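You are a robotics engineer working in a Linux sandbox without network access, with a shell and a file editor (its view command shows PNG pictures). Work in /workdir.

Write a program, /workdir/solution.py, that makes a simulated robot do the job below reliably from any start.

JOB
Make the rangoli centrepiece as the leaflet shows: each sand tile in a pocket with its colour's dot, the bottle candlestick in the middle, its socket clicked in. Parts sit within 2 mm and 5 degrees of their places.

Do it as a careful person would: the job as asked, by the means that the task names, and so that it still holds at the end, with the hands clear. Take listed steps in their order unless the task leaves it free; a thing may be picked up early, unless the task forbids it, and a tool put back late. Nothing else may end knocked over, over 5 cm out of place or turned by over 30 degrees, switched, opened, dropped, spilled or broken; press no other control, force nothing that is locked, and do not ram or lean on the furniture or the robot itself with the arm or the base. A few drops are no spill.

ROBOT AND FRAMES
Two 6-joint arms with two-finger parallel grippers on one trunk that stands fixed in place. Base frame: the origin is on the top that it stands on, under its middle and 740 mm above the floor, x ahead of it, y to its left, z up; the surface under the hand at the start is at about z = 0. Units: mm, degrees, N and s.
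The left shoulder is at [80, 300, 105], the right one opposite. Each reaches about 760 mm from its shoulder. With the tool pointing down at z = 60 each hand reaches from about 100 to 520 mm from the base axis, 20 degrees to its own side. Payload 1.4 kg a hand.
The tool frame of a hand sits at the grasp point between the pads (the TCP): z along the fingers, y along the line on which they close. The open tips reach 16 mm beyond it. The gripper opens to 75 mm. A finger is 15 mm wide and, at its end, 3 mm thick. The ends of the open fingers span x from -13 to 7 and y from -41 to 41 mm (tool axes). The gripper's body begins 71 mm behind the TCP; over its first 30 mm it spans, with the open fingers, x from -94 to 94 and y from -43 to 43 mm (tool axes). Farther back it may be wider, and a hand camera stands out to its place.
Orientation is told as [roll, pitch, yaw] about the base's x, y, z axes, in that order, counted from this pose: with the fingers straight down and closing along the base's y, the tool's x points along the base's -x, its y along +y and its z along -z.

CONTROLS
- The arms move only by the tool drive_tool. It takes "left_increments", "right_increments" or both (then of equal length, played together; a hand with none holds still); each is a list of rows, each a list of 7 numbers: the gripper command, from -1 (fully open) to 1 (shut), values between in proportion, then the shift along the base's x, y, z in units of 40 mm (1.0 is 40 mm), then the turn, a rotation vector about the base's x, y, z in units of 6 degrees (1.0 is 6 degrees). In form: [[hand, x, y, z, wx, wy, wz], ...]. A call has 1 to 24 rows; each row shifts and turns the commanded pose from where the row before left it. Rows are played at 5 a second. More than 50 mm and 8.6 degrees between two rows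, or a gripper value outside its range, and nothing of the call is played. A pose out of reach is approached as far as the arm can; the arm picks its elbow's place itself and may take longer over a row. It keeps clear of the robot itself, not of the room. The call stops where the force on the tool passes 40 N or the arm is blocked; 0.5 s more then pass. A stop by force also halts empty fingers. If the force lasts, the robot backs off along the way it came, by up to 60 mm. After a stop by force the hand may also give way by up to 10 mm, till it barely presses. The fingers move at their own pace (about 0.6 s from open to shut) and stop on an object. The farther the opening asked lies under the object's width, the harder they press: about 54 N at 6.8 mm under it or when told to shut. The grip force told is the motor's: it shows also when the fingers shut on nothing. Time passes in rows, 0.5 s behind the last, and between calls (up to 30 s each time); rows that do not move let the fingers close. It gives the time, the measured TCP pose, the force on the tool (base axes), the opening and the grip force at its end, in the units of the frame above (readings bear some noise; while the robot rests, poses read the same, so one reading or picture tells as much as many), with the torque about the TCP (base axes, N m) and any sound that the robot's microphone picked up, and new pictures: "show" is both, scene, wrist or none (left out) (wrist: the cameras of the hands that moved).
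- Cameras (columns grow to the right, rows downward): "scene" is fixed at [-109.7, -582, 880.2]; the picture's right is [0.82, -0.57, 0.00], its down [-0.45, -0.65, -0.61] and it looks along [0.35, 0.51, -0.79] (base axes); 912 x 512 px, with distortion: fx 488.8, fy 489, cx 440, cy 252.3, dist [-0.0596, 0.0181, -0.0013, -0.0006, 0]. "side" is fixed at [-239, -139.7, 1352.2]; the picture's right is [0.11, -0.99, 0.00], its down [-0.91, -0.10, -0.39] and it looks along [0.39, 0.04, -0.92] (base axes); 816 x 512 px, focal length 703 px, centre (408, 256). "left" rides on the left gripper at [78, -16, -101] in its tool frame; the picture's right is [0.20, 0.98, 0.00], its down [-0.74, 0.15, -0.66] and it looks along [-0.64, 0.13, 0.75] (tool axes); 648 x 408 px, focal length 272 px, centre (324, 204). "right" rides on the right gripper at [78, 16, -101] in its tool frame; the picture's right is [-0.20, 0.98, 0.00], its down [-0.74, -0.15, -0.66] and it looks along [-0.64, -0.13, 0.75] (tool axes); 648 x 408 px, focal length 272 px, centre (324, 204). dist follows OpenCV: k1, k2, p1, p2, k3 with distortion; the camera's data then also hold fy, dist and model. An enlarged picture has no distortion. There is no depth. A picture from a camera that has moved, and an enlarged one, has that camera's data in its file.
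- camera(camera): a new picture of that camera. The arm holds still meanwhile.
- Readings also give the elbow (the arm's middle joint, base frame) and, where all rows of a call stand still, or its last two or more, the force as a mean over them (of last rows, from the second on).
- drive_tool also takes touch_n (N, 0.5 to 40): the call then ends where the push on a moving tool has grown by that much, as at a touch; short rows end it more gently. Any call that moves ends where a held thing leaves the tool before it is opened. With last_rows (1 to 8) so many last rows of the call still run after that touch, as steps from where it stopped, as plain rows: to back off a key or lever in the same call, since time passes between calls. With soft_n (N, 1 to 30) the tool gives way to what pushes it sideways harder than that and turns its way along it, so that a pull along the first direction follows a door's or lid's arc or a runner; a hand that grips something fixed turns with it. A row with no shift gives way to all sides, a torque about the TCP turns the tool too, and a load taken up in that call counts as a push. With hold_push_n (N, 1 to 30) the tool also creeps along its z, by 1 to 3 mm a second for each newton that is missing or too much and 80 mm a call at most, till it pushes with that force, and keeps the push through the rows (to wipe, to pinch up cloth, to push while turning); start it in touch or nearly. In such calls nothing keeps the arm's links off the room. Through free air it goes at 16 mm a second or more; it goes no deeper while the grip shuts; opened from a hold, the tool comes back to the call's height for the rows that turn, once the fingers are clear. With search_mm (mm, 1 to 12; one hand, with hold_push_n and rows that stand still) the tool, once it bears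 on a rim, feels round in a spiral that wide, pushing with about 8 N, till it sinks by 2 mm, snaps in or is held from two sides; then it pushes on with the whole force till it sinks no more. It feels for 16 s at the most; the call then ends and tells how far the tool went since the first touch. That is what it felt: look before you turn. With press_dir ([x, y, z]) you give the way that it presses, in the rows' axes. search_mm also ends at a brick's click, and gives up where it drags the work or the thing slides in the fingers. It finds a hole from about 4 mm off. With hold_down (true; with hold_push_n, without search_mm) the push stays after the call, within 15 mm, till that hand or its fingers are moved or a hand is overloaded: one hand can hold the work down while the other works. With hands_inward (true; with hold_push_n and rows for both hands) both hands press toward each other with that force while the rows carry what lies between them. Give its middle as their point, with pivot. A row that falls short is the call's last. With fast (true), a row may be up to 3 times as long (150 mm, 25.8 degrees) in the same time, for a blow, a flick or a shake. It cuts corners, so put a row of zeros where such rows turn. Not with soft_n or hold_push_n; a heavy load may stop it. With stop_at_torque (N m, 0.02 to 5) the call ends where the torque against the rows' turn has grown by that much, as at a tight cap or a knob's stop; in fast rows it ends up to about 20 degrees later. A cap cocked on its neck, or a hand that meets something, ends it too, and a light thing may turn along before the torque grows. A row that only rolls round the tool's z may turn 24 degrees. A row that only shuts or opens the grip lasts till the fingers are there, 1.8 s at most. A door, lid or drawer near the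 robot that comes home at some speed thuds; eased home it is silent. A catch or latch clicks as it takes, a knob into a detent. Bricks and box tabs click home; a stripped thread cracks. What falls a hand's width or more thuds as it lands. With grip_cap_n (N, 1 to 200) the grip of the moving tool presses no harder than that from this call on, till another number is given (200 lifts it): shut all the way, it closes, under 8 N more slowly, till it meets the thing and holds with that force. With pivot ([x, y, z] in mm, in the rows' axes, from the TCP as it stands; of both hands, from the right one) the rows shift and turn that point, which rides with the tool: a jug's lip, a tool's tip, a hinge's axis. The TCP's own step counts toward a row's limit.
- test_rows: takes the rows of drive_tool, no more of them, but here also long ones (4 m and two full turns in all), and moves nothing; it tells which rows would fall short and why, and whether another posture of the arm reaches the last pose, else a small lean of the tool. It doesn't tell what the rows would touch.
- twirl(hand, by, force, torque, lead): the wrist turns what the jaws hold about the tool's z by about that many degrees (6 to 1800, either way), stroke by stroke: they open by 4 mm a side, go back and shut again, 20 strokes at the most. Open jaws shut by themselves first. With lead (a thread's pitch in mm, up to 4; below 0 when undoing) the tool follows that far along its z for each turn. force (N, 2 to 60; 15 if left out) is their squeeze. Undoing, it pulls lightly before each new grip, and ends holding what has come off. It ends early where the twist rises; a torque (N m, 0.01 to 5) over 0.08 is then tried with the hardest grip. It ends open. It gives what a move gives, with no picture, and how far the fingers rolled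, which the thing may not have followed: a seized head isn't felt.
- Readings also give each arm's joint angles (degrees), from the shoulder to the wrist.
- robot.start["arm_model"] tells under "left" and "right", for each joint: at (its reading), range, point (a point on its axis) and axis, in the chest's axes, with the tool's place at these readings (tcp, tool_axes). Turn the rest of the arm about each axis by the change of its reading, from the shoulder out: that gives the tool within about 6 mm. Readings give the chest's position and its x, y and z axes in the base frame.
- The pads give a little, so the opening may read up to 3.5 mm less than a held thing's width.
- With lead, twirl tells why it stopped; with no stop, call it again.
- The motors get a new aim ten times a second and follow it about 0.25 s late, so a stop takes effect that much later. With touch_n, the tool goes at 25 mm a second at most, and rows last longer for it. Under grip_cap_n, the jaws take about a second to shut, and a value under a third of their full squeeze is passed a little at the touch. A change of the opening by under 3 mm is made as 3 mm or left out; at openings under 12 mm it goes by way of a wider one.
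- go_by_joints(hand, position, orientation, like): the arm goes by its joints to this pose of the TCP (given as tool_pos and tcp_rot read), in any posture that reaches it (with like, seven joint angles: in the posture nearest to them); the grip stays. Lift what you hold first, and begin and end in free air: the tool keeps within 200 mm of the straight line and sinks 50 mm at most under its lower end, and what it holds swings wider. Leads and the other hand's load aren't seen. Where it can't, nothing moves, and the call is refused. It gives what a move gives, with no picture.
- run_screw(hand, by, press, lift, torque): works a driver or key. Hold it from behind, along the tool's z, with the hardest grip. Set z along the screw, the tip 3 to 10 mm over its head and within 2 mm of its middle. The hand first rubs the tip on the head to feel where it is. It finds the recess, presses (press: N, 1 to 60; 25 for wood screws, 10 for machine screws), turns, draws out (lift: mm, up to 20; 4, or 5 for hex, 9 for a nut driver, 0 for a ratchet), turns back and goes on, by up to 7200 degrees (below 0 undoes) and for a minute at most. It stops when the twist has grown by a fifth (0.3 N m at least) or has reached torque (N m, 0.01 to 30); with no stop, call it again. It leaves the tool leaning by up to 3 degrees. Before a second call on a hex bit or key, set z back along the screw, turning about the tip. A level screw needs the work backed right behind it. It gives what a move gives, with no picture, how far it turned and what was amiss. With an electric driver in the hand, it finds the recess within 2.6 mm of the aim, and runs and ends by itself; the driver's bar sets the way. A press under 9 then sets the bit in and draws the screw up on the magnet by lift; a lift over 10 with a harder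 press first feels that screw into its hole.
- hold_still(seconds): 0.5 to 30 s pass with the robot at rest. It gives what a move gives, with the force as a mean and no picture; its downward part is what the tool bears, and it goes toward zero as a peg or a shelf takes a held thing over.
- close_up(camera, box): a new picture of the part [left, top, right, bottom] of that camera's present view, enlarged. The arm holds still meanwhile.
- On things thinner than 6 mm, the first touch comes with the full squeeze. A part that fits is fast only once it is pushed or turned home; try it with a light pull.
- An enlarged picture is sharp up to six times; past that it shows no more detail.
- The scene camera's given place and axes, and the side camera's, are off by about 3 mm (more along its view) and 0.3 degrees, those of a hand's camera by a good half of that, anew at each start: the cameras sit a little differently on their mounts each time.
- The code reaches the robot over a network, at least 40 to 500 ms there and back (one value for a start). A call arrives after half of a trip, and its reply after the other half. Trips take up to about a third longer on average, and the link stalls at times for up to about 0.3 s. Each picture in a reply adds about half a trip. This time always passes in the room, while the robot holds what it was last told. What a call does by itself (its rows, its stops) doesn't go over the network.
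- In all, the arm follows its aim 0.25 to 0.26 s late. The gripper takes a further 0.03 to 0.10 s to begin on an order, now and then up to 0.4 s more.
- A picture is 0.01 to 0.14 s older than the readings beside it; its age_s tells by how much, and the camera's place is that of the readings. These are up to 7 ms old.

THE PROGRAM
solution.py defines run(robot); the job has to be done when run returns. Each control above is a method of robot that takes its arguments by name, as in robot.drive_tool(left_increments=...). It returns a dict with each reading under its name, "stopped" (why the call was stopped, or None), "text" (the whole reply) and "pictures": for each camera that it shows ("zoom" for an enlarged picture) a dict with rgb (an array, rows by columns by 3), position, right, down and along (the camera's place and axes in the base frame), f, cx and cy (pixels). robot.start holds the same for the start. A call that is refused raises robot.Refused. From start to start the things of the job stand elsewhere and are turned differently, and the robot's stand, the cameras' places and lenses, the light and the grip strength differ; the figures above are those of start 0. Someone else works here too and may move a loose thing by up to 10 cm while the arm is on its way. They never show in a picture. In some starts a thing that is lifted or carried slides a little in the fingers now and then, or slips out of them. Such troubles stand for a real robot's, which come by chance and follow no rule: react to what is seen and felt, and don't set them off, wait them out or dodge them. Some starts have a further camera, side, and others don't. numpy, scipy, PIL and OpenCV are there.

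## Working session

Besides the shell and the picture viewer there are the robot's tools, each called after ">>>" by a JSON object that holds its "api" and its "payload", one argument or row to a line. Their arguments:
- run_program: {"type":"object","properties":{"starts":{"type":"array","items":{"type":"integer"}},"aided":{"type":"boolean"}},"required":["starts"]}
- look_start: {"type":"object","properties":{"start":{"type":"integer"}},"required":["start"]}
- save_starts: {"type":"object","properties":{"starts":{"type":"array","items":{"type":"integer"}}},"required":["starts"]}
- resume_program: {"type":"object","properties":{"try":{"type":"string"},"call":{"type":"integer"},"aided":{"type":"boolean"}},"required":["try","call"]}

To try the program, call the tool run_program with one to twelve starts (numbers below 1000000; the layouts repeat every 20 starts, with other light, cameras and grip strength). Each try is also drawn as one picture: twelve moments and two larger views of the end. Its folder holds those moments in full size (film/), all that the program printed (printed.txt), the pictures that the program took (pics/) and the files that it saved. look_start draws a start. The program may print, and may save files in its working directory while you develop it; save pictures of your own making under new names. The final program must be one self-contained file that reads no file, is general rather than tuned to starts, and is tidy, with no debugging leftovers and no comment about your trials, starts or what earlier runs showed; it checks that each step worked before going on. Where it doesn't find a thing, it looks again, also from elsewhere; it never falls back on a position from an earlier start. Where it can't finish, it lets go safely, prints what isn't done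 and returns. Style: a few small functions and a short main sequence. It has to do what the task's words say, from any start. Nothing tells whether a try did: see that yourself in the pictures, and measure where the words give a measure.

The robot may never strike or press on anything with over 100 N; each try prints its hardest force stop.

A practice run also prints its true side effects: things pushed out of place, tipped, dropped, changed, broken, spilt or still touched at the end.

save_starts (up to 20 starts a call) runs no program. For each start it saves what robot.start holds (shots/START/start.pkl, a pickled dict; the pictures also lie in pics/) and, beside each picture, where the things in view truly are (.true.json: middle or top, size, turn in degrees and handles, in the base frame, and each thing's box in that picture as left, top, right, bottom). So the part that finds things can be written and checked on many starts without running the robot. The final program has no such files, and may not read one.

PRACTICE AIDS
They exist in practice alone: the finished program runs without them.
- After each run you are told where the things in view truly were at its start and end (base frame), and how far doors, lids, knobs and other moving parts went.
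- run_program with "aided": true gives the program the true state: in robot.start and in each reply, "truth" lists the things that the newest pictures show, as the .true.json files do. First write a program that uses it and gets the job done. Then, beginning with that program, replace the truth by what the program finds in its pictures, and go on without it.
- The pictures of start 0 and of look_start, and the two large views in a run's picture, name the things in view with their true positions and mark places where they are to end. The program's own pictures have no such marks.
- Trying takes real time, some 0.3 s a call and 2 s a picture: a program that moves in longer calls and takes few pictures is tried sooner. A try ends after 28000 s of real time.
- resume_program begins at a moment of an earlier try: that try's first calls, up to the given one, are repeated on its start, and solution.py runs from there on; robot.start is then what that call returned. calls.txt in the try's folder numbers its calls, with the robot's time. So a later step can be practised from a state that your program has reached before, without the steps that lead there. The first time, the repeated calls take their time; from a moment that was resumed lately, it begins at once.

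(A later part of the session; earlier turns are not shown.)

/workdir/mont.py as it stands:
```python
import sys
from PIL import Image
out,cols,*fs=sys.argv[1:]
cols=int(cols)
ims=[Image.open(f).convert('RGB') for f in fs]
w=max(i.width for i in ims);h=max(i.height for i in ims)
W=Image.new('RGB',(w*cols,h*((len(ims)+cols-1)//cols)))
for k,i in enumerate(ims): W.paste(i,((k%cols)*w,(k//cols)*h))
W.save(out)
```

```bash
cd /workdir; mkdir -p dev; cat > dev/kin.py <<'E'
import numpy as np, json
from scipy.spatial.transform import Rotation as Ro
SIDE={'left':-1,'right':1}
L1,L2,L3,BEND=264.05,252.25,74.0,13.77
TCP=np.array([44.0,0,166.3])
LO=np.array([-145,-86,4,-87,-86,-116.]);HI=np.array([145,116,173,87,86,116.])
DOWN=np.diag([-1.,1,-1])
def rot(ax,deg): return Ro.from_euler(ax,deg,degrees=True).as_matrix()
def pose(R,p):
    T=np.eye(4);T[:3,:3]=R;T[:3,3]=p;return T
def fk(hand,q):
    a,b,c,d,e,g=q
    u=lambda t:np.array([np.sin(np.radians(t)),0,np.cos(np.radians(t))])
    Rz=rot('z',a)
    W=np.array([60,-300*SIDE[hand],105])+Rz@(np.array([20,0,0])+L1*u(b)+L2*u(b+c-BEND)+L3*u(b+c+d))
    R=Rz@rot('y',b+c+d)@rot('x',e)@rot('z',g)
    return pose(R,W+R@TCP)
def ik(hand,T):
    R=T[:3,:3];W=T[:3,3]-R@TCP-np.array([60,-300*SIDE[hand],105])
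    a=np.degrees(np.arctan2(W[1],W[0]))
    th,e,g=Ro.from_matrix(rot('z',-a)@R).as_euler('YXZ',degrees=True);th%=360
    x=np.hypot(W[0],W[1])-20-L3*np.sin(np.radians(th));z=W[2]-L3*np.cos(np.radians(th))
    k=(x*x+z*z-L1*L1-L2*L2)/(2*L1*L2)
    if abs(k)>1: return None
    el=np.arccos(k);b=np.degrees(np.arctan2(x,z)-np.arctan2(L2*np.sin(el),L1+L2*np.cos(el)))
    c=np.degrees(el)+BEND
    return np.array([a,b,c,th-b-c,e,g])
def margin(q): return -99 if q is None else min((q-LO).min(),(HI-q).min())
def joints(hand,r):
    j=r[hand+'_joint angles'];s=SIDE[hand]
    return np.array([s*j[0],j[1],j[3],j[4],s*(j[5]-90),s*j[6]])
def read(hand,r):
    return pose(rot('xyz',r[hand+'_tcp_rot'])@DOWN,r[hand+'_tool_pos'])
def tp(x,y,z,yaw=0,pitch=0,roll=0):
    return pose(rot('z',yaw)@rot('y',-pitch)@rot('x',roll)@DOWN,[x,y,z])
def diff(A,B):
    return np.r_[B[:3,3]-A[:3,3],np.degrees(Ro.from_matrix(B[:3,:3]@A[:3,:3].T).as_rotvec())]
class Rec:
    def __init__(s,robot):
        s.r=robot;s.n=0;s.start=robot.start;s.Refused=robot.Refused;s.f=open('log.jsonl','w');s.put('start',{},robot.start)
    def put(s,name,kw,r):
        d={k:v for k,v in r.items() if k not in('pictures',)}
        d['cams']=list(r.get('pictures',{}) or {})
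        s.f.write(json.dumps({'n':s.n,'call':name,'kw':kw,'r':d},default=lambda o:o.tolist())+'\n');s.f.flush()
    def __getattr__(s,name):
        def f(**kw):
            r=getattr(s.r,name)(**kw);s.n+=1;s.put(name,kw,r);return r
        return f
class Arm:
    def __init__(s,robot,hand):
        s.robot=robot;s.hand=hand;s.r=robot.start;s.cmd=read(hand,s.r);s.grip=-1
    @property
    def T(s): return read(s.hand,s.r)
    @property
    def q(s): return joints(s.hand,s.r)
    def play(s,poses,still=0,**kw):
        rows=[]
        for P in poses:
            d=diff(s.cmd,P);rows.append([s.grip,*(d[:3]/40),*(d[3:]/6)]);s.cmd=P
        rows+=[[s.grip,0,0,0,0,0,0]]*still
        for i in range(0,len(rows),24):
            k=dict(kw)
            if i+24<len(rows): k.pop('show',None)
            s.r=s.robot.drive_tool(**{s.hand+'_increments':[[float(x) for x in r] for r in rows[i:i+24]]},**k)
        return s.r
    def goq(s,q,**kw):
        q0=ik(s.hand,s.cmd);q=np.array(q,float)
        n=1
        while True:
            P=[fk(s.hand,q0+(q-q0)*t) for t in np.linspace(0,1,n+1)]
            D=np.array([diff(a,b) for a,b in zip(P,P[1:])])
            if np.linalg.norm(D[:,:3],axis=1).max()<35 and np.linalg.norm(D[:,3:],axis=1).max()<8: break
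            n+=1
        return s.play(P[1:],**kw)
    def go(s,T,**kw):
        q=ik(s.hand,T);assert margin(q)>-1,q
        return s.goq(q,**kw)
    def line(s,T,step=30,**kw):
        d=diff(s.cmd,T);n=int(max(np.linalg.norm(d[:3])/step,np.linalg.norm(d[3:])/8))+1
        A=s.cmd
        return s.play([pose(Ro.from_rotvec(np.radians(d[3:])*t).as_matrix()@A[:3,:3],A[:3,3]+d[:3]*t) for t in np.linspace(0,1,n+1)[1:]],**kw)
E
cat > solution.py <<'E'
import sys,os
sys.path.insert(0,'/workdir/dev')
import numpy as np
np.set_printoptions(precision=1,suppress=True,linewidth=200)
from kin import *
def run(robot):
    print(os.getcwd())
    robot=Rec(robot)
    L,R=Arm(robot,'left'),Arm(robot,'right')
    def rep(A,t=''): print(robot.n,t,A.hand,'meas-cmd',diff(A.cmd,A.T),'fk',diff(fk(A.hand,A.q),A.T),'q',A.q,'F',A.r[A.hand+'_force'],A.r['stopped'])
    for A in (L,R):
        rep(A)
        q=A.q;q[1]=-15;A.goq(q);rep(A)
        A.goq([-SIDE[A.hand]*70,-35,100,70,0,0]);rep(A)
    robot.camera(camera='scene');robot.camera(camera='side')
    for box in [[545,295,625,375],[490,360,570,410],[560,375,640,425],[520,410,600,460],[590,320,670,370]]:
        robot.close_up(camera='scene',box=box)
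    for box in [[380,235,450,300],[240,170,340,240],[215,245,335,315]]:
        robot.close_up(camera='side',box=box)
    # small-step behaviour
    L.go(tp(300,100,140,-40));rep(L)
    L.line(tp(300,100,100,-40));rep(L)
    for k in range(3):
        L.play([],still=2);rep(L,'still')
    for ax in range(3):
        for st in [1,1,1,1,1,1,-1,-1,-1,-1,-1,-1]:
            T=L.cmd.copy();T[ax,3]+=st;L.play([T]);print(ax,st,L.T[:3,3],L.cmd[:3,3],diff(L.cmd,L.T),L.r['left_force'])
    for T in [tp(270,-60,90,-60),tp(270,-60,90,-20),tp(270,-60,90,20),tp(270,-60,90,-110),tp(270,-60,90,-160),tp(290,-110,120,-60,20),tp(230,-20,130,-60),tp(300,-130,160,-60,35),tp(270,-60,100,-60,0,20),tp(270,-60,100,-60,0,-20)]:
        L.go(T,still=2,show='wrist');rep(L,'view')
    L.go(tp(300,140,100,0));L.line(tp(360,150,70,0),still=2,show='wrist');rep(L)
    robot.close_up(camera='left',box=[162,0,486,204])
E
```

```text
(no output)
```

>>> {"api": "run_program", "payload": {
  "starts": [0]
}}

```text
start 0: the program crashed; ended at 81 s after 63 calls; force stops 0; side effects: none; picture: runs/003_start0/film.png
truly, at the start (base frame, mm): rangoli slate middle [241.0, -96.0, 10.0], turned 93.0 degrees; red petal tile middle [257.0, 219.0, 15.0], turned -8.0 degrees; yellow petal tile middle [336.0, 154.0, 15.0], turned 28.0 degrees; red petal tile middle [441.0, 219.0, 15.0], turned 9.0 degrees; yellow petal tile middle [288.0, 96.0, 15.0], turned -10.0 degrees; red petal tile middle [320.0, 281.0, 15.0], turned -29.0 degrees; yellow petal tile middle [441.0, 103.0, 15.0], turned -8.0 degrees; blue diamond tile middle [362.0, 92.0, 15.0], turned 179.0 degrees; white diamond tile middle [189.0, 199.0, 9.0], turned 113.0 degrees; blue diamond tile middle [441.0, 161.0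, 15.0], turned 6.0 degrees; white diamond tile middle [257.0, 161.0, 15.0], turned 3.0 degrees; blue diamond tile middle [179.0, 269.0, 9.0], turned -105.0 degrees; white diamond tile middle [419.0, 271.0, 15.0], turned -8.0 degrees; striped stubby bottle middle [344.0, -362.0, 81.0], turned -106.0 degrees; orange neck ring middle [471.0, -424.0, 6.0], turned -1.0 degrees; drip dish middle [224.0, -480.0, 12.0], turned 138.0 degrees
truly, at the end (base frame, mm): rangoli slate middle [241.0, -96.0, 10.0], turned 93.0 degrees; red petal tile middle [257.0, 219.0, 15.0], turned -8.0 degrees; yellow petal tile middle [336.0, 154.0, 15.0], turned 28.0 degrees; red petal tile middle [441.0, 219.0, 15.0], turned 9.0 degrees; yellow petal tile middle [288.0, 96.0, 15.0], turned -10.0 degrees; red petal tile middle [320.0, 281.0, 15.0], turned -29.0 degrees; yellow petal tile middle [441.0, 103.0, 15.0], turned -8.0 degrees; blue diamond tile middle [362.0, 92.0, 15.0], turned 179.0 degrees; white diamond tile middle [189.0, 199.0, 9.0], turned 113.0 degrees; blue diamond tile middle [441.0, 161.0, 15.0], turned 6.0 degrees; white diamond tile middle [257.0, 161.0, 15.0], turned 3.0 degrees; blue diamond tile middle [179.0, 269.0, 9.0], turned -105.0 degrees; white diamond tile middle [419.0, 271.0, 15.0], turned -8.0 degrees; striped stubby bottle middle [344.0, -362.0, 81.0], turned -106.0 degrees; orange neck ring middle [471.0, -424.0, 6.0], turned -1.0 degrees; drip dish middle [224.0, -480.0, 12.0], turned 138.0 degrees
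7  99.6 104.8] [300. 100. 105.] [ 0.7 -0.4 -0.2 -0.2  0.1 -0. ] [-1.8, 2.3, -2.5]
2 1 [300.2 100.  105.3] [300. 100. 106.] [ 0.2  0.  -0.7 -0.2  0.1  0. ] [-1.4, 0.5, -1.7]
2 -1 [300.3  99.9 105.1] [300. 100. 105.] [ 0.3 -0.1  0.1 -0.2  0.1  0. ] [-0.2, 0.0, -0.5]
2 -1 [300.4  99.9 104.6] [300. 100. 104.] [ 0.4 -0.1  0.6 -0.2  0.1  0. ] [0.9, -0.5, 1.7]
2 -1 [300.2 100.  103.3] [300. 100. 103.] [ 0.2  0.   0.3 -0.2  0.1  0. ] [0.3, -0.5, 1.3]
2 -1 [300.  100.2 102.8] [300. 100. 102.] [ 0.   0.2  0.8 -0.2  0.1  0. ] [1.5, -0.2, 0.3]
2 -1 [299.7 100.6 100.9] [300. 100. 101.] [-0.3  0.6 -0.1 -0.1  0.2  0. ] [0.6, -0.3, 0.5]
2 -1 [300.3 100.1  99.9] [300. 100. 100.] [ 0.3  0.1 -0.1 -0.2  0.1  0. ] [3.1, -1.5, 1.6]
56 view left meas-cmd [ 0.2  0.4 -0.5 -0.1  0.  -0.1] fk [ 0.2 -0.2 -0.   0.   0.  -0. ] q [-59.7  46.4  47.6  85.9   0.1   0.4] F [-2.1, 3.0, -0.8] None
57 view left meas-cmd [-0.1  0.4 -1.1  0.1  0.3 -0.1] fk [-0.   0.2 -0.   0.   0.  -0. ] q [-56.1  43.6  52.7  83.9   0.2 -36. ] F [3.2, -5.7, 1.2] None
58 view left meas-cmd [-0.5 -0.1 -0.7  0.2  0.2 -0.1] fk [ 0.1  0.1  0.3 -0.   0.   0.1] q [-54.   36.1  65.2  78.9  -0.  -73.8] F [1.2, -1.4, -1.0] None
59 view left meas-cmd [-0.1 -0.1  0.2 -0.4 -0.1  0.1] fk [-0.1  0.1 -0.1  0.   0.1  0. ] q [-64.1  41.2  56.4  82.   -0.   45.8] F [-1.8, 4.1, -1.1] None
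60 view left meas-cmd [ 0.4  0.2 -0.4  0.3  0.1 -0. ] fk [-0.2  0.  -0.4  0.  -0.  -0. ] q [-65.7  32.1  71.3  76.9  -0.   94.3] F [1.9, -2.5, -0.1] None
61 view left meas-cmd [ 0.4 -0.4 -1.  -0.  -0.1 -0.4] fk [-0.3  0.  -0.3  0.1  0.  -0. ] q [-60.7  37.6  55.7  66.5  -0.2  -0.3] F [-0.8, 3.0, -1.9] None
62 view left meas-cmd [ 0.5 -0.2  0.4  0.1  0.  -0.1] fk [ 0.1  0.2  0.1 -0.   0.   0.1] q [-61.8  31.6  62.9  85.6  -0.   -1.6] F [-0.1, 0.1, -0.7] None
63 view left meas-cmd [ 0.  -0.6  0.2  0.1  0.   0. ] fk [-0.1  0.4 -0.   0.  -0.  -0.1] q [-61.   27.9  65.8  51.4  -0.6  -0.9] F [-3.5, 6.2, -3.6] None
Traceback (most recent call last):
  File "solution.py", line 29, in run
    L.go(T,still=2,show='wrist');rep(L,'view')
    ~~~~^^^^^^^^^^^^^^^^^^^^^^^^
  File "/workdir/dev/kin.py", line 76, in go
    q=ik(s.hand,T);assert margin(q)>-1,q
                          ^^^^^^^^^^^^
AssertionError: [-66.8  49.5  42.   91.  -19.9  -7.2]
```

```bash
cd /workdir/runs/003_start0; head -50 printed.txt | cut -c1-190; ls; ls pics | tr '\n' ' '; cd /workdir; P=runs/003_start0/pics; python3 mont.py v/a.png 2 $P/007_zoom.png $P/008_zoom.png $P/009_zoom.png $P/010_zoom.png $P/011_zoom.png $P/012_zoom.png
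```

```text
/workdir/runs/003_start0
0  left meas-cmd [0. 0. 0. 0. 0. 0.] fk [-0.2 -0.2 -0.2  0.   0.1  0. ] q [-0.2 24.9 72.5 82.3  0.1 -0.3] F [-0.2, -0.5, 0.0] None
1  left meas-cmd [ 1.9 -1.4  0.3  0.1  0.1  0.1] fk [ 0.   0.1 -0.1 -0.   0.   0.1] q [ -0.8 -14.5  72.   82.4  -0.4  -0.7] F [-1.3, 0.9, -2.8] None
2  left meas-cmd [-0.6 -0.7  0.1 -0.1  0.2 -0.3] fk [ 0.1 -0.  -0.4 -0.1  0.  -0. ] q [ 70.2 -35.   99.8  70.3   0.2   0.4] F [1.3, 0.2, 4.3] None
2  right meas-cmd [0. 0. 0. 0. 0. 0.] fk [-0.1 -0.2  0.1 -0.  -0.  -0.1] q [ 0.3 24.8 72.9 82.1 -0.1  0.3] F [0.1, 0.6, -0.2] None
3  right meas-cmd [ 0.5 -0.   0.1  0.   0.1 -0.2] fk [ 0.4  0.1  0.1 -0.  -0.   0. ] q [  0.3 -14.9  72.8  82.2   0.    0.5] F [2.6, -1.1, 4.2] None
4  right meas-cmd [0.9 1.1 0.2 0.  0.2 0.1] fk [0.1 0.2 0.1 0.  0.  0.1] q [-69.3 -35.   99.9  70.2   0.6   0.4] F [2.3, 0.3, 2.8] None
15  left meas-cmd [-0.3  0.3 -0.7 -0.2  0.1 -0. ] fk [ 0.2  0.4  0.1  0.   0.  -0. ] q [-39.8  18.7  79.5  81.7   0.2   0.2] F [-3.5, 2.6, -2.5] None
16  left meas-cmd [-0.7  0.8 -0.8 -0.2  0.1  0.1] fk [-0.1  0.1  0.1  0.   0.  -0. ] q [-39.7  18.5  88.9  72.6   0.2   0.2] F [1.9, -1.8, 1.6] None
17 still left meas-cmd [-0.9  0.9 -1.3 -0.2  0.1  0.1] fk [ 0.  -0.1 -0.1  0.   0.  -0. ] q [-39.7  18.4  89.1  72.5   0.2   0.2] F [1.1, -0.6, 0.9] None
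18 still left meas-cmd [-0.9  1.  -1.3 -0.2  0.1  0.1] fk [ 0.   0.  -0.1  0.   0.  -0. ] q [-39.7  18.4  89.1  72.5   0.2   0.2] F [0.8, -1.3, 1.3] None
19 still left meas-cmd [-0.9  1.  -1.3 -0.1  0.2  0.1] fk [ 0.   0.  -0.1  0.1  0.1 -0. ] q [-39.7  18.4  89.1  72.5   0.2   0.2] F [0.2, -0.4, 0.7] None
0 1 [299.9 100.6  98.9] [301. 100. 100.] [-1.1  0.6 -1.1 -0.2  0.1  0.1] [-5.0, 3.8, -1.1]
0 1 [301.3 100.5  99.1] [302. 100. 100.] [-0.7  0.5 -0.9 -0.2  0.1  0.1] [-2.2, 1.2, 0.0]
0 1 [302.7 100.3  99. ] [303. 100. 100.] [-0.3  0.3 -1.  -0.2  0.1  0.1] [-2.6, 1.8, -0.6]
0 1 [303.8  99.8  99.9] [304. 100. 100.] [-0.2 -0.2 -0.1 -0.2  0.1  0.1] [-5.9, 3.4, -2.8]
0 1 [305.2  99.3 100. ] [305. 100. 100.] [ 0.2 -0.7  0.  -0.2  0.1  0.1] [-3.1, 1.9, -0.8]
0 1 [305.3  99.3 100.1] [306. 100. 100.] [-0.7 -0.7  0.1 -0.3 -0.   0.1] [-2.6, 1.5, -0.2]
0 -1 [305.1  99.1 100.2] [305. 100. 100.] [ 0.1 -0.9  0.2 -0.3 -0.   0.1] [0.5, -0.2, 0.2]
0 -1 [304.2  99.1  99.7] [304. 100. 100.] [ 0.2 -0.9 -0.3 -0.2  0.1 -0. ] [1.9, -1.7, 0.5]
0 -1 [302.9 100.1  99.4] [303. 100. 100.] [-0.1  0.1 -0.6 -0.1  0.2  0. ] [2.8, -2.4, 1.1]
0 -1 [302.9 100.1  99.4] [302. 100. 100.] [ 0.9  0.1 -0.6 -0.1  0.2  0. ] [2.6, -1.9, 0.9]
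0 -1 [301.6  99.7 100.1] [301. 100. 100.] [ 0.6 -0.3  0.1 -0.2  0.1 -0.1] [1.7, -1.2, 0.6]
0 -1 [301.  100.4  99.6] [300. 100. 100.] [ 1.   0.4 -0.4 -0.1  0.2 -0.1] [2.6, -1.5, 1.2]
1 1 [300.  101.3  99.4] [300. 101. 100.] [ 0.   0.3 -0.6 -0.   0.3 -0.1] [3.2, -0.6, 0.4]
1 1 [300.  102.3  99. ] [300. 102. 100.] [ 0.   0.3 -1.  -0.   0.3  0. ] [2.4, -1.7, 0.3]
1 1 [299.9 102.4  99. ] [300. 103. 100.] [-0.1 -0.6 -1.  -0.   0.3  0. ] [0.8, -2.0, 0.2]
1 1 [300.5 103.4  99.6] [300. 104. 100.] [ 0.5 -0.6 -0.4 -0.1  0.2  0.1] [3.6, -2.9, 0.8]
1 1 [299.8 104.6  99.1] [300. 105. 100.] [-0.2 -0.4 -0.9 -0.1  0.2  0.1] [2.4, -2.5, -0.5]
1 1 [300.1 105.6  99.5] [300. 106. 100.] [ 0.1 -0.4 -0.5 -0.1  0.2  0.1] [2.3, -2.5, -0.1]
1 -1 [299.9 105.3  99.2] [300. 105. 100.] [-0.1  0.3 -0.8 -0.1  0.2  0.1] [2.1, -1.7, 1.2]
1 -1 [300.2 103.9 100.3] [300. 104. 100.] [ 0.2 -0.1  0.3 -0.2  0.1 -0. ] [-1.5, 0.8, -0.5]
1 -1 [300.2 103.8 100.3] [300. 103. 100.] [ 0.2  0.8  0.3 -0.2  0.1 -0. ] [-1.7, 0.5, -1.0]
1 -1 [300.4 102.6  99.7] [300. 102. 100.] [ 0.4  0.6 -0.3 -0.2  0.1 -0.1] [-1.9, 2.8, -0.6]
1 -1 [300.8 101.6  99.9] [300. 101. 100.] [ 0.8  0.6 -0.1 -0.2  0.1 -0.1] [-1.7, 2.1, -1.6]
1 -1 [300.2 100.4  99.6] [300. 100. 100.] [ 0.2  0.4 -0.4 -0.2  0.1 -0.1] [0.7, 0.3, 0.9]
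2 1 [300.2 100.5 100.7] [300. 100. 101.] [ 0.2  0.5 -0.3 -0.2  0.1 -0.1] [-2.5, 1.8, -1.4]
2 1 [300.2 100.1 102.4] [300. 100. 102.] [ 0.2  0.1  0.4 -0.2  0.1 -0. ] [-3.2, 3.4, -3.4]
2 1 [300.3  99.7 103.8] [300. 100. 103.] [ 0.3 -0.3  0.8 -0.3 -0.  -0. ] [-2.0, 1.8, -1.1]
2 1 [300.4  99.7 103.8] [300. 100. 104.] [ 0.4 -0.3 -0.2 -0.3 -0.  -0. ] [-1.8, 2.7, -1.6]
2 1 [300.7  99.6 104.8] [300. 100. 105.] [ 0.7 -0.4 -0.2 -0.2  0.1 -0. ] [-1.8, 2.3, -2.5]
2 1 [300.2 100.  105.3] [300. 100. 106.] [ 0.2  0.  -0.7 -0.2  0.1  0. ] [-1.4, 0.5, -1.7]
2 -1 [300.3  99.9 105.1] [300. 100. 105.] [ 0.3 -0.1  0.1 -0.2  0.1  0. ] [-0.2, 0.0, -0.5]
2 -1 [300.4  99.9 104.6] [300. 100. 104.] [ 0.4 -0.1  0.6 -0.2  0.1  0. ] [0.9, -0.5, 1.7]
2 -1 [300.2 100.  103.3] [300. 100. 103.] [ 0.2  0.   0.3 -0.2  0.1  0. ] [0.3, -0.5, 1.3]
2 -1 [300.  100.2 102.8] [300. 100. 102.] [ 0.   0.2  0.8 -0.2  0.1  0. ] [1.5, -0.2, 0.3]
2 -1 [299.7 100.6 100.9] [300. 100. 101.] [-0.3  0.6 -0.1 -0.1  0.2  0. ] [0.6, -0.3, 0.5]
2 -1 [300.3 100.1  99.9] [300. 100. 100.] [ 0.3  0.1 -0.1 -0.2  0.1  0. ] [3.1, -1.5, 1.6]
56 view left meas-cmd [ 0.2  0.4 -0.5 -0.1  0.  -0.1] fk [ 0.2 -0.2 -0.   0.   0.  -0. ] q [-59.7  46.4  47.6  85.9   0.1   0.4] F [-2.1, 3.0, -0.8] None
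57 view left meas-cmd [-0.1  0.4 -1.1  0.1  0.3 -0.1] fk [-0.   0.2 -0.   0.   0.  -0. ] q [-56.1  43.6  52.7  83.9   0.2 -36. ] F [3.2, -5.7, 1.2] None
calls.txt
film
film.png
log.jsonl
pics
printed.txt
solution.py
000_left.json 000_left.png 000_right.json 000_right.png 000_scene.json 000_scene.png 000_side.json 000_side.png 006_scene.json 006_scene.png 007_side.json 007_side.png 008_zoom.json 008_zoom.png 009_zoom.json 009_zoom.png 010_zoom.json 010_zoom.png 011_zoom.json 011_zoom.png 012_zoom.json 012_zoom.png 013_zoom.json 013_zoom.png 014_zoom.json 014_zoom.png 015_zoom.json 015_zoom.png 064_left.json 064_left.png 066_left.json 066_left.png 067_left.json 067_left.png 068_left.json 068_left.png 070_left.json 070_left.png 071_left.json 071_left.png 073_left.json 073_left.png 074_left.json 074_left.png Traceback (most recent call last):
  File "/workdir/mont.py", line 5, in <module>
    ims=[Image.open(f).convert('RGB') for f in fs]
         ~~~~~~~~~~^^^
    fp = builtins.open(filename, "rb")
FileNotFoundError: [Errno 2] No such file or directory: 'runs/003_start0/pics/007_zoom.png'
```

```bash
cd /workdir; df -h . | tail -1; sed -n 1,8p runs/003_start0/calls.txt; P=runs/003_start0/pics; python3 mont.py v/a.png 2 $P/008_zoom.png $P/009_zoom.png $P/010_zoom.png $P/011_zoom.png $P/012_zoom.png $P/014_zoom.png;  python3 mont.py v/b.png 3 $P/0{64,66,67,68,70,71,73,74}_left.png
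```

```text
/dev/vda        252G  1.5G   80G   2% /
1 2.1 s drive_tool
2 4.7 s drive_tool
3 6.9 s drive_tool
4 9.5 s drive_tool
5 9.8 s camera
6 10.2 s camera
7 10.7 s close_up
8 11.1 s close_up
```

View /workdir/v/a.png

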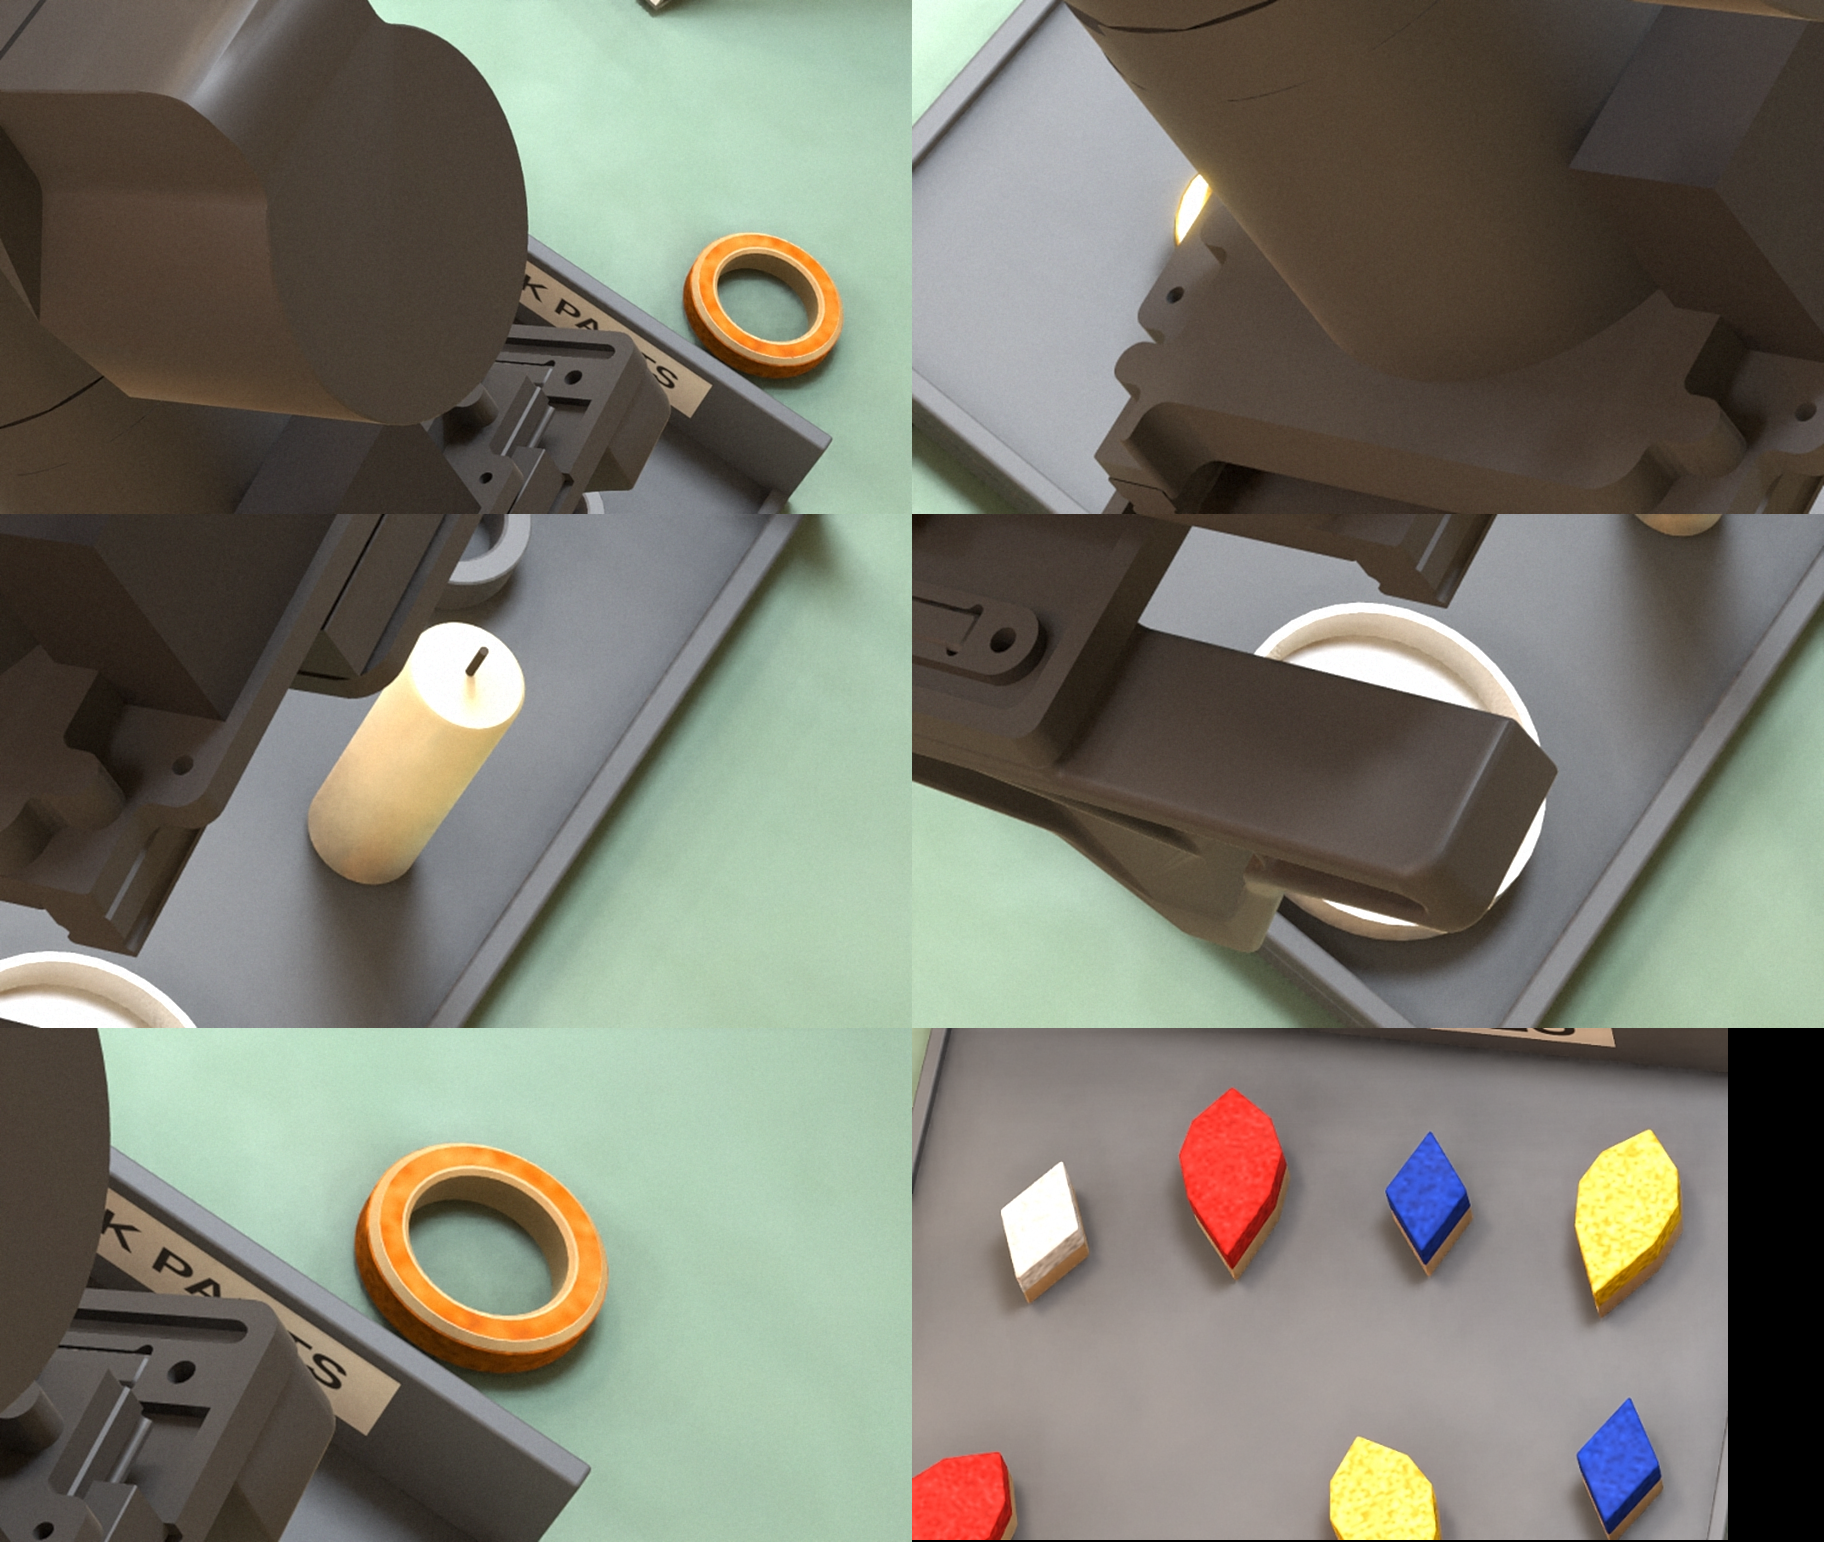

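View /workdir/v/b.png

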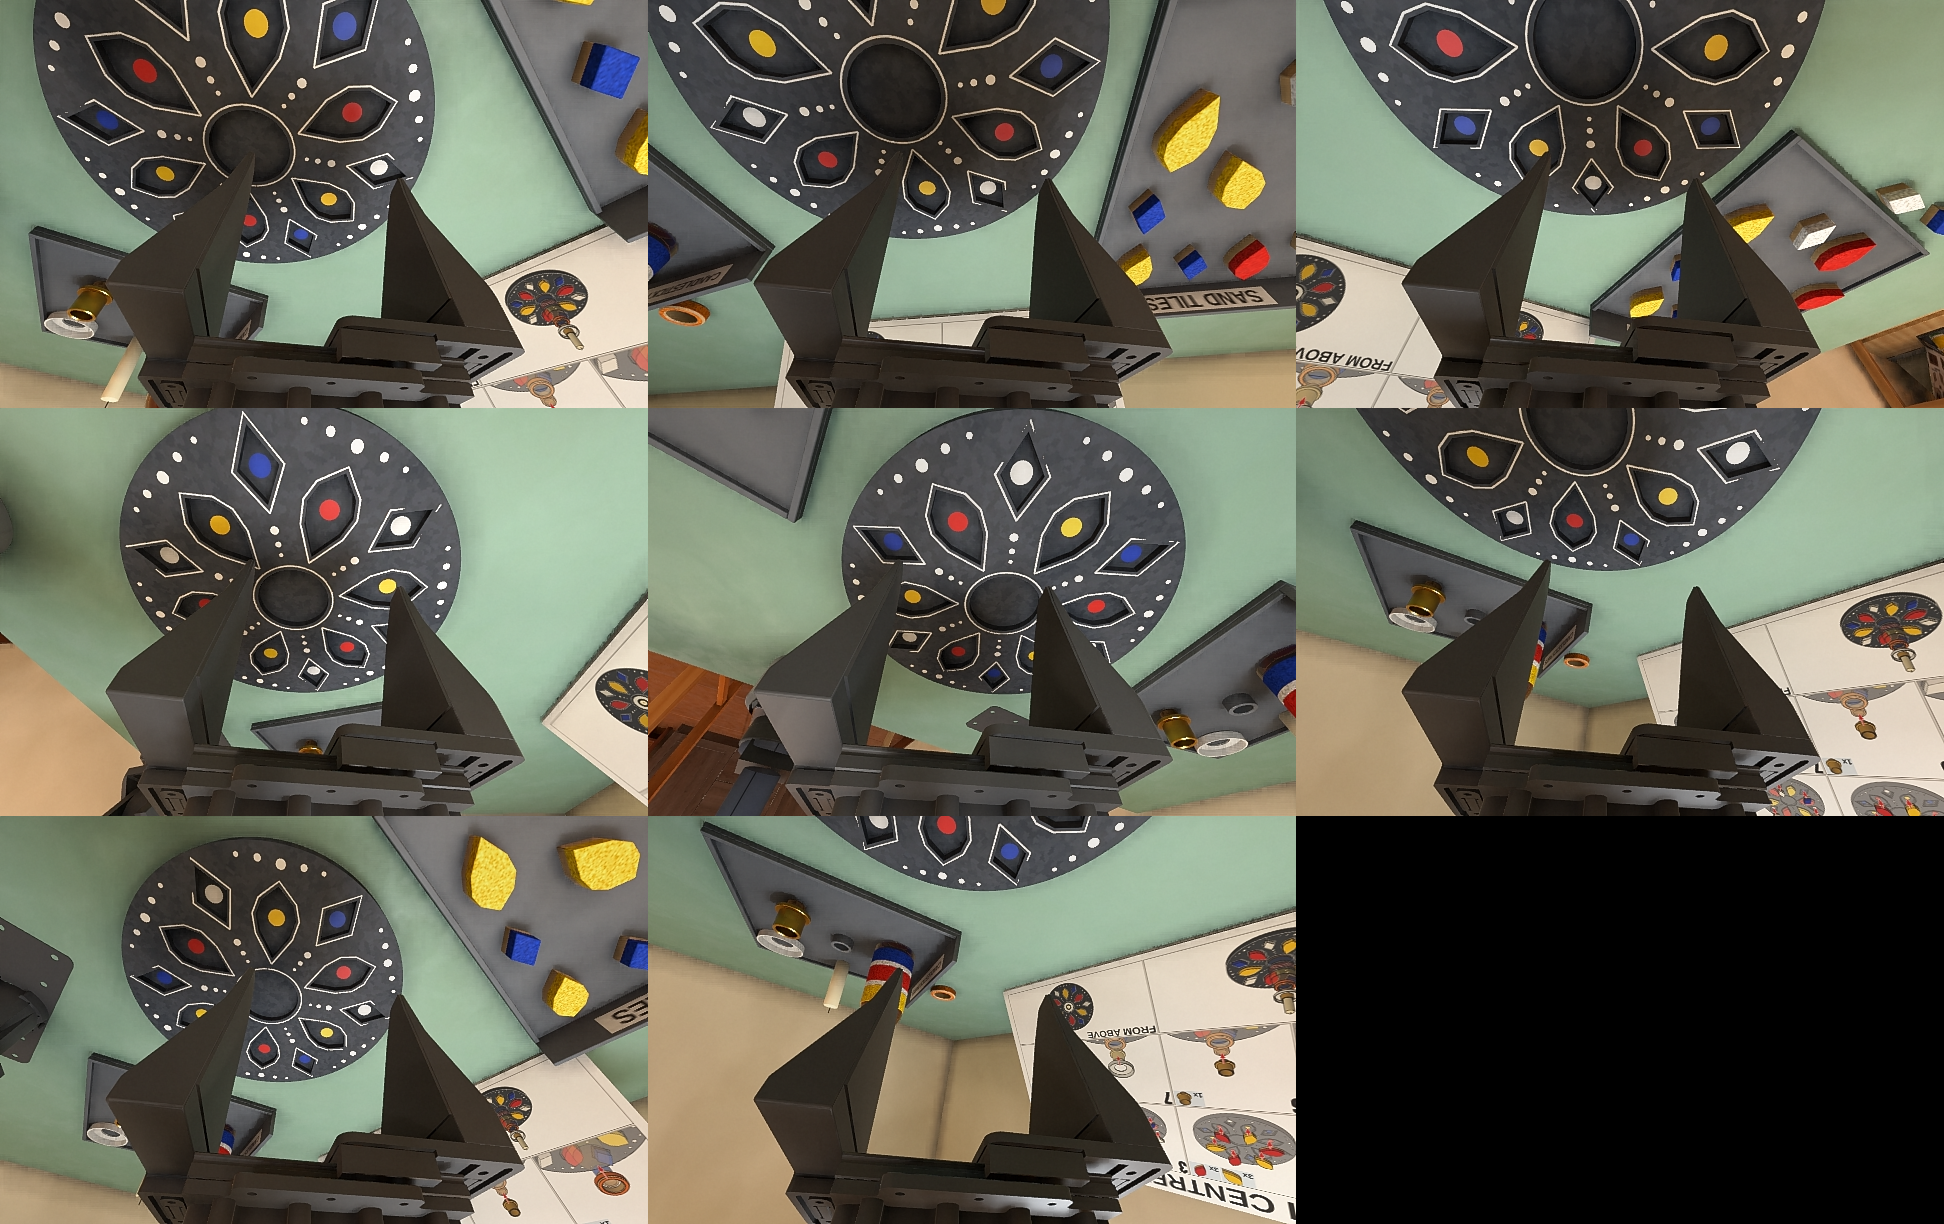

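```bash
cd /workdir; cat > dev/io_.py <<'E'
import json,glob,os,re,numpy as np
from PIL import Image
def pic(path):
    d=json.load(open(path.replace('.png','.json')));d={k:(np.array(v) if isinstance(v,list) else v) for k,v in d.items()}
    d['rgb']=np.array(Image.open(path).convert('RGB'));d['path']=path;return d
def load(run):
    """list of log entries; entry['pics'] maps camera -> png path"""
    run=glob.glob(f'/workdir/runs/{run}*')[0]
    L=[json.loads(l) for l in open(run+'/log.jsonl')]
    nums=sorted({int(os.path.basename(f).split('_')[0]) for f in glob.glob(run+'/pics/*.png')})
    k=0
    for e in L:
        e['pics']={}
        if e['r'].get('cams') and k<len(nums):
            for c in e['r']['cams']: e['pics'][c]=f'{run}/pics/{nums[k]:03d}_{c}.png'
            k+=1
    return L
def proj(p,X):
    D=(np.asarray(X,float)-p['position'])@np.array([p['right'],p['down'],p['along']]).T
    x,y=D[...,0]/D[...,2],D[...,1]/D[...,2]
    if 'dist' in p:
        k1,k2,p1,p2,k3=p['dist'];r=x*x+y*y;g=1+r*(k1+r*(k2+r*k3))
        x,y=x*g+2*p1*x*y+p2*(r+2*x*x),y*g+p1*(r+2*y*y)+2*p2*x*y
    return np.stack([x*p['f']+p['cx'],y*p.get('fy',p['f'])+p['cy']],-1)
def back(p,uv,z):
    uv=np.asarray(uv,float)
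    d=p['along']+((uv[...,0]-p['cx'])/p['f'])[...,None]*p['right']+((uv[...,1]-p['cy'])/p['f'])[...,None]*p['down']
    return p['position']+d*((z-p['position'][2])/d[...,2])[...,None]
E
cat > dev/m1.py <<'E'
from io_ import *
import cv2
p=pic('/workdir/runs/002_start0/pics/012_zoom.png')
g=p['rgb'].min(2)
n,lab,st,ce=cv2.connectedComponentsWithStats((g>140).astype(np.uint8))
P=[];A=[]
for i in range(1,n):
    w,h,a=st[i,2:5]
    if a>12 and a>0.6*w*h and w<16 and abs(w-h)<3:
        P.append(back(p,ce[i],20)[:2]);A.append(a)
P=np.array(P);print(len(P))
c=P.mean(0);print(c)
D=P-c;r=np.hypot(*D.T);t=np.degrees(np.arctan2(D[:,1],D[:,0]))
sc=np.linalg.norm(back(p,[400,250],20)-back(p,[401,250],20))
for i in np.lexsort((np.round(t%60),np.round(r/4))): print(round(r[i],2),round(t[i]%60,2),round(np.sqrt(A[i]/np.pi)*sc,2),end=' | ')
E
cd dev; python3 m1.py
```

```text
49
[241.55030116 -95.63923934]
37.79 30.48 1.52 | 37.36 35.0 1.52 | 40.49 28.94 1.46 | 39.79 37.36 1.52 | 45.71 30.92 2.09 | 42.75 31.75 1.52 | 42.46 35.47 1.49 | 45.41 34.51 2.11 | 48.52 29.61 2.09 | 47.86 36.47 2.13 | 50.72 31.89 2.09 | 50.36 35.08 2.11 | 55.67 31.28 2.9 | 55.4 34.31 2.93 | 57.71 35.95 2.96 | 58.46 30.28 2.82 | 60.79 32.0 2.85 | 60.32 34.72 2.88 | 112.0 1.69 3.37 | 110.17 2.93 3.55 | 111.47 4.28 3.57 | 113.65 9.84 2.45 | 112.14 11.15 2.61 | 113.78 12.33 2.59 | 112.25 54.7 2.54 | 113.11 56.15 2.57 | 115.02 1.92 3.34 | 115.95 3.28 3.39 | 114.24 4.39 3.52 | 116.66 9.81 2.33 | 116.58 12.24 2.52 | 115.23 16.92 1.72 | 114.18 18.35 1.77 | 116.07 19.42 1.84 | 116.76 46.63 1.64 | 114.41 47.54 1.69 | 117.51 49.43 1.79 | 114.86 49.0 1.77 | 117.25 54.13 2.39 | 114.34 53.61 2.46 | 117.9 55.47 2.46 | 115.95 56.4 2.52 | 118.03 11.09 2.45 | 118.35 16.76 1.66 | 119.99 17.95 1.69 | 118.87 19.17 1.77 | 119.51 47.2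 1.69 | 119.72 48.63 1.72 | 139.86 10.14 2.67 | 
```

```bash
cd /workdir; cat > dev/m2.py <<'E'
from io_ import *
import cv2
from scipy.optimize import least_squares
from scipy.spatial.transform import Rotation as Ro
np.set_printoptions(precision=2,suppress=True,linewidth=200)
def model(m):
    P=[]
    for k in range(6):
        for r in m[:3]: P.append((r,k*60+30,0))
        P.append((113,k*60,0))
        for s in(1,-1): P+= [(m[3],k*60+s*m[4],0),(m[5],k*60+s*m[6],0)]
        P+=[(m[7],k*60,m[9]),(m[8],k*60+30,m[10])]
    P=np.array(P);return np.c_[P[:,0]*np.cos(np.radians(P[:,1])),P[:,0]*np.sin(np.radians(P[:,1])),P[:,2]]
def blobs(p):
    g=p['rgb'].max(2).astype(np.float32)
    g=g-cv2.morphologyEx(g,cv2.MORPH_OPEN,np.ones((41,41),np.uint8))
    n,lab,st,ce=cv2.connectedComponentsWithStats((g>70).astype(np.uint8))
    out=[]
    for i in range(1,n):
        x,y,w,h,a=st[i]
        if a>6 and a>0.6*w*h and w<40 and h<40 and x>0 and y>0 and x+w<g.shape[1] and y+h<g.shape[0]: out.append(ce[i])
    return np.array(out)
def cam(p,x):
    q=dict(p);R=Ro.from_rotvec(np.radians(x[3:])).as_matrix()
    q['position']=p['position']+x[:3]
    for k in('right','down','along'): q[k]=R@p[k]
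    return q
def world(m): return model(m)@Ro.from_euler('z',3.2,degrees=True).as_matrix().T+[241,-96,20]
m=np.array([40,48,58,115,8,117,15,69,98,-8,-8.])
fs=['/workdir/runs/002_start0/pics/012_zoom.png']+[f'/workdir/runs/003_start0/pics/0{n}_left.png' for n in(64,66,67,68,70,71,73)]
ps=[pic(f) for f in fs];B=[blobs(p) for p in ps];X=np.zeros((len(ps),6))
from scipy.spatial import cKDTree
rng=np.random.default_rng(0)
for i,p in enumerate(ps):
    t=cKDTree(B[i]);best=None
    for tr in range(60):
        x=rng.normal(size=6)*[8,8,5,1,1,3]*(tr>0)*(1 if i else .2)
        for th in(25,15,10,6,3):
            uv=proj(cam(p,x),world(m));d,j=t.query(uv);ok=d<th
            if ok.sum()<6: break
            x=least_squares(lambda x:np.r_[(proj(cam(p,x),world(m)[ok])-B[i][j[ok]]).ravel(),x*0.05],x,loss='soft_l1').x
        if best is None or ok.sum()>best[0]: best=(ok.sum(),x)
    X[i]=best[1];print(best)
for th in (5,3,2):
    M=[]
    for i,p in enumerate(ps):
        d,j=cKDTree(B[i]).query(proj(cam(p,X[i]),world(m)));M.append((d<th,B[i][j[d<th]]))
    def res(v): return np.concatenate([(proj(cam(p,v[11+6*i:17+6*i]),world(v[:11])[M[i][0]])-M[i][1]).ravel() for i,p in enumerate(ps)]+[v[11:]*0.003])
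    s=least_squares(res,np.r_[m,X.ravel()],loss='soft_l1',f_scale=0.3);m=s.x[:11];X=s.x[11:].reshape(-1,6)
    print(m,np.std(s.fun),[k[0].sum() for k in M])
print(X)
import pickle;pickle.dump([cam(p,x) for p,x in zip(ps,X)],open('/workdir/dev/views.pkl','wb'))
E
cd dev; time python3 m2.py
```

```text
(np.int64(48), array([ 2.18,  1.05,  0.93, -0.01,  0.18,  0.12]))
(np.int64(35), array([-2.7 ,  3.53, -0.59,  1.82,  1.1 ,  3.07]))
(np.int64(34), array([-0.15, -1.51, -1.58,  1.95,  1.2 ,  2.98]))
(np.int64(28), array([ 4.59, -2.83, -4.  ,  1.92,  1.03,  2.93]))
(np.int64(43), array([-0.96, 11.3 , -1.75,  1.88,  1.18,  3.35]))
(np.int64(37), array([ 5.05, 14.87, -5.47,  2.11,  1.25,  3.28]))
(np.int64(26), array([-4.81,  5.59, -3.06,  1.63,  1.95,  2.49]))
(np.int64(38), array([-2.64,  3.02,  0.09,  1.91,  0.97,  3.27]))
[ 39.99  48.    57.98 114.97   8.   116.97  15.    74.09  95.06  -6.18  -6.1 ] 0.16217841881076336 [np.int64(50), np.int64(37), np.int64(35), np.int64(28), np.int64(46), np.int64(39), np.int64(27), np.int64(42)]
[ 39.99  48.    57.98 114.97   8.   116.97  15.    74.06  95.04  -6.16  -6.06] 0.18986023689154918 [np.int64(60), np.int64(44), np.int64(39), np.int64(32), np.int64(51), np.int64(45), np.int64(30), np.int64(46)]
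[ 40.    48.    57.98 114.98   8.   116.97  15.    74.06  95.04  -6.15  -6.06] 0.14254443347146292 [np.int64(60), np.int64(44), np.int64(39), np.int64(32), np.int64(51), np.int64(44), np.int64(30), np.int64(45)]
[[ 2.5   1.18  1.05 -0.01  0.2   0.12]
 [-2.66  3.5  -0.62  1.82  1.1   3.06]
 [-0.11 -1.55 -1.69  1.95  1.2   2.98]
 [ 4.92 -2.62 -3.99  1.86  1.13  2.93]
 [-0.97 11.28 -1.79  1.87  1.18  3.34]
 [ 5.07 14.9  -5.47  2.1   1.26  3.27]
 [-4.59  5.44 -3.09  1.66  2.    2.47]
 [-2.62  3.    0.03  1.91  0.97  3.27]]
real	0m19.335s
user	0m19.743s
sys	0m0.209s
```

```bash
cd /workdir; cat > dev/m3.py <<'E'
from io_ import *
import cv2,pickle
from scipy.spatial.transform import Rotation as Ro
V=pickle.load(open('views.pkl','rb'))
def rect(p,c,yaw,xr,yr,z,s=12,grid=True):
    xs=np.arange(xr[0],xr[1],1/s);ys=np.arange(yr[1],yr[0],-1/s)
    X,Y=np.meshgrid(xs,ys);P=np.stack([X,Y,0*X],-1)@Ro.from_euler('z',yaw,degrees=True).as_matrix().T+[c[0],c[1],z]
    uv=proj(p,P).astype(np.float32)-0.5
    im=cv2.remap(p['rgb'],uv[...,0],uv[...,1],cv2.INTER_CUBIC)
    im=(255*(im/255.)**0.7).astype(np.uint8)
    if grid:
        for x in range(int(np.ceil(xr[0]/5)*5),xr[1],5):
            for y in range(int(np.ceil(yr[0]/5)*5),yr[1],5):
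                cv2.circle(im,(int((x-xr[0])*s),int((yr[1]-y)*s)),1+(x%10==0 and y%10==0),(0,255,0),-1)
            if x%10==0: cv2.putText(im,str(x),(int((x-xr[0])*s)-8,12),0,0.45,(0,255,255),1)
    return im
if __name__=='__main__':
    a=rect(V[1],(241,-96),3.2+120,(20,125),(-22,22),20,s=9)
    b=rect(V[4],(241,-96),3.2+30,(20,125),(-22,22),20,s=9)
    p=pic('/workdir/runs/003_start0/pics/014_zoom.png')
    c=rect(p,(441,219),9,(-35,35),(-22,22),24,s=9)
    d=rect(p,(441,161),6,(-35,35),(-22,22),24,s=9)
    top=np.vstack([a,b]);r=np.vstack([c,d])
    Image.fromarray(np.hstack([top,r])).save('../v/a.png')
E
cd dev; python3 m3.py
```

```text
(no output)
```

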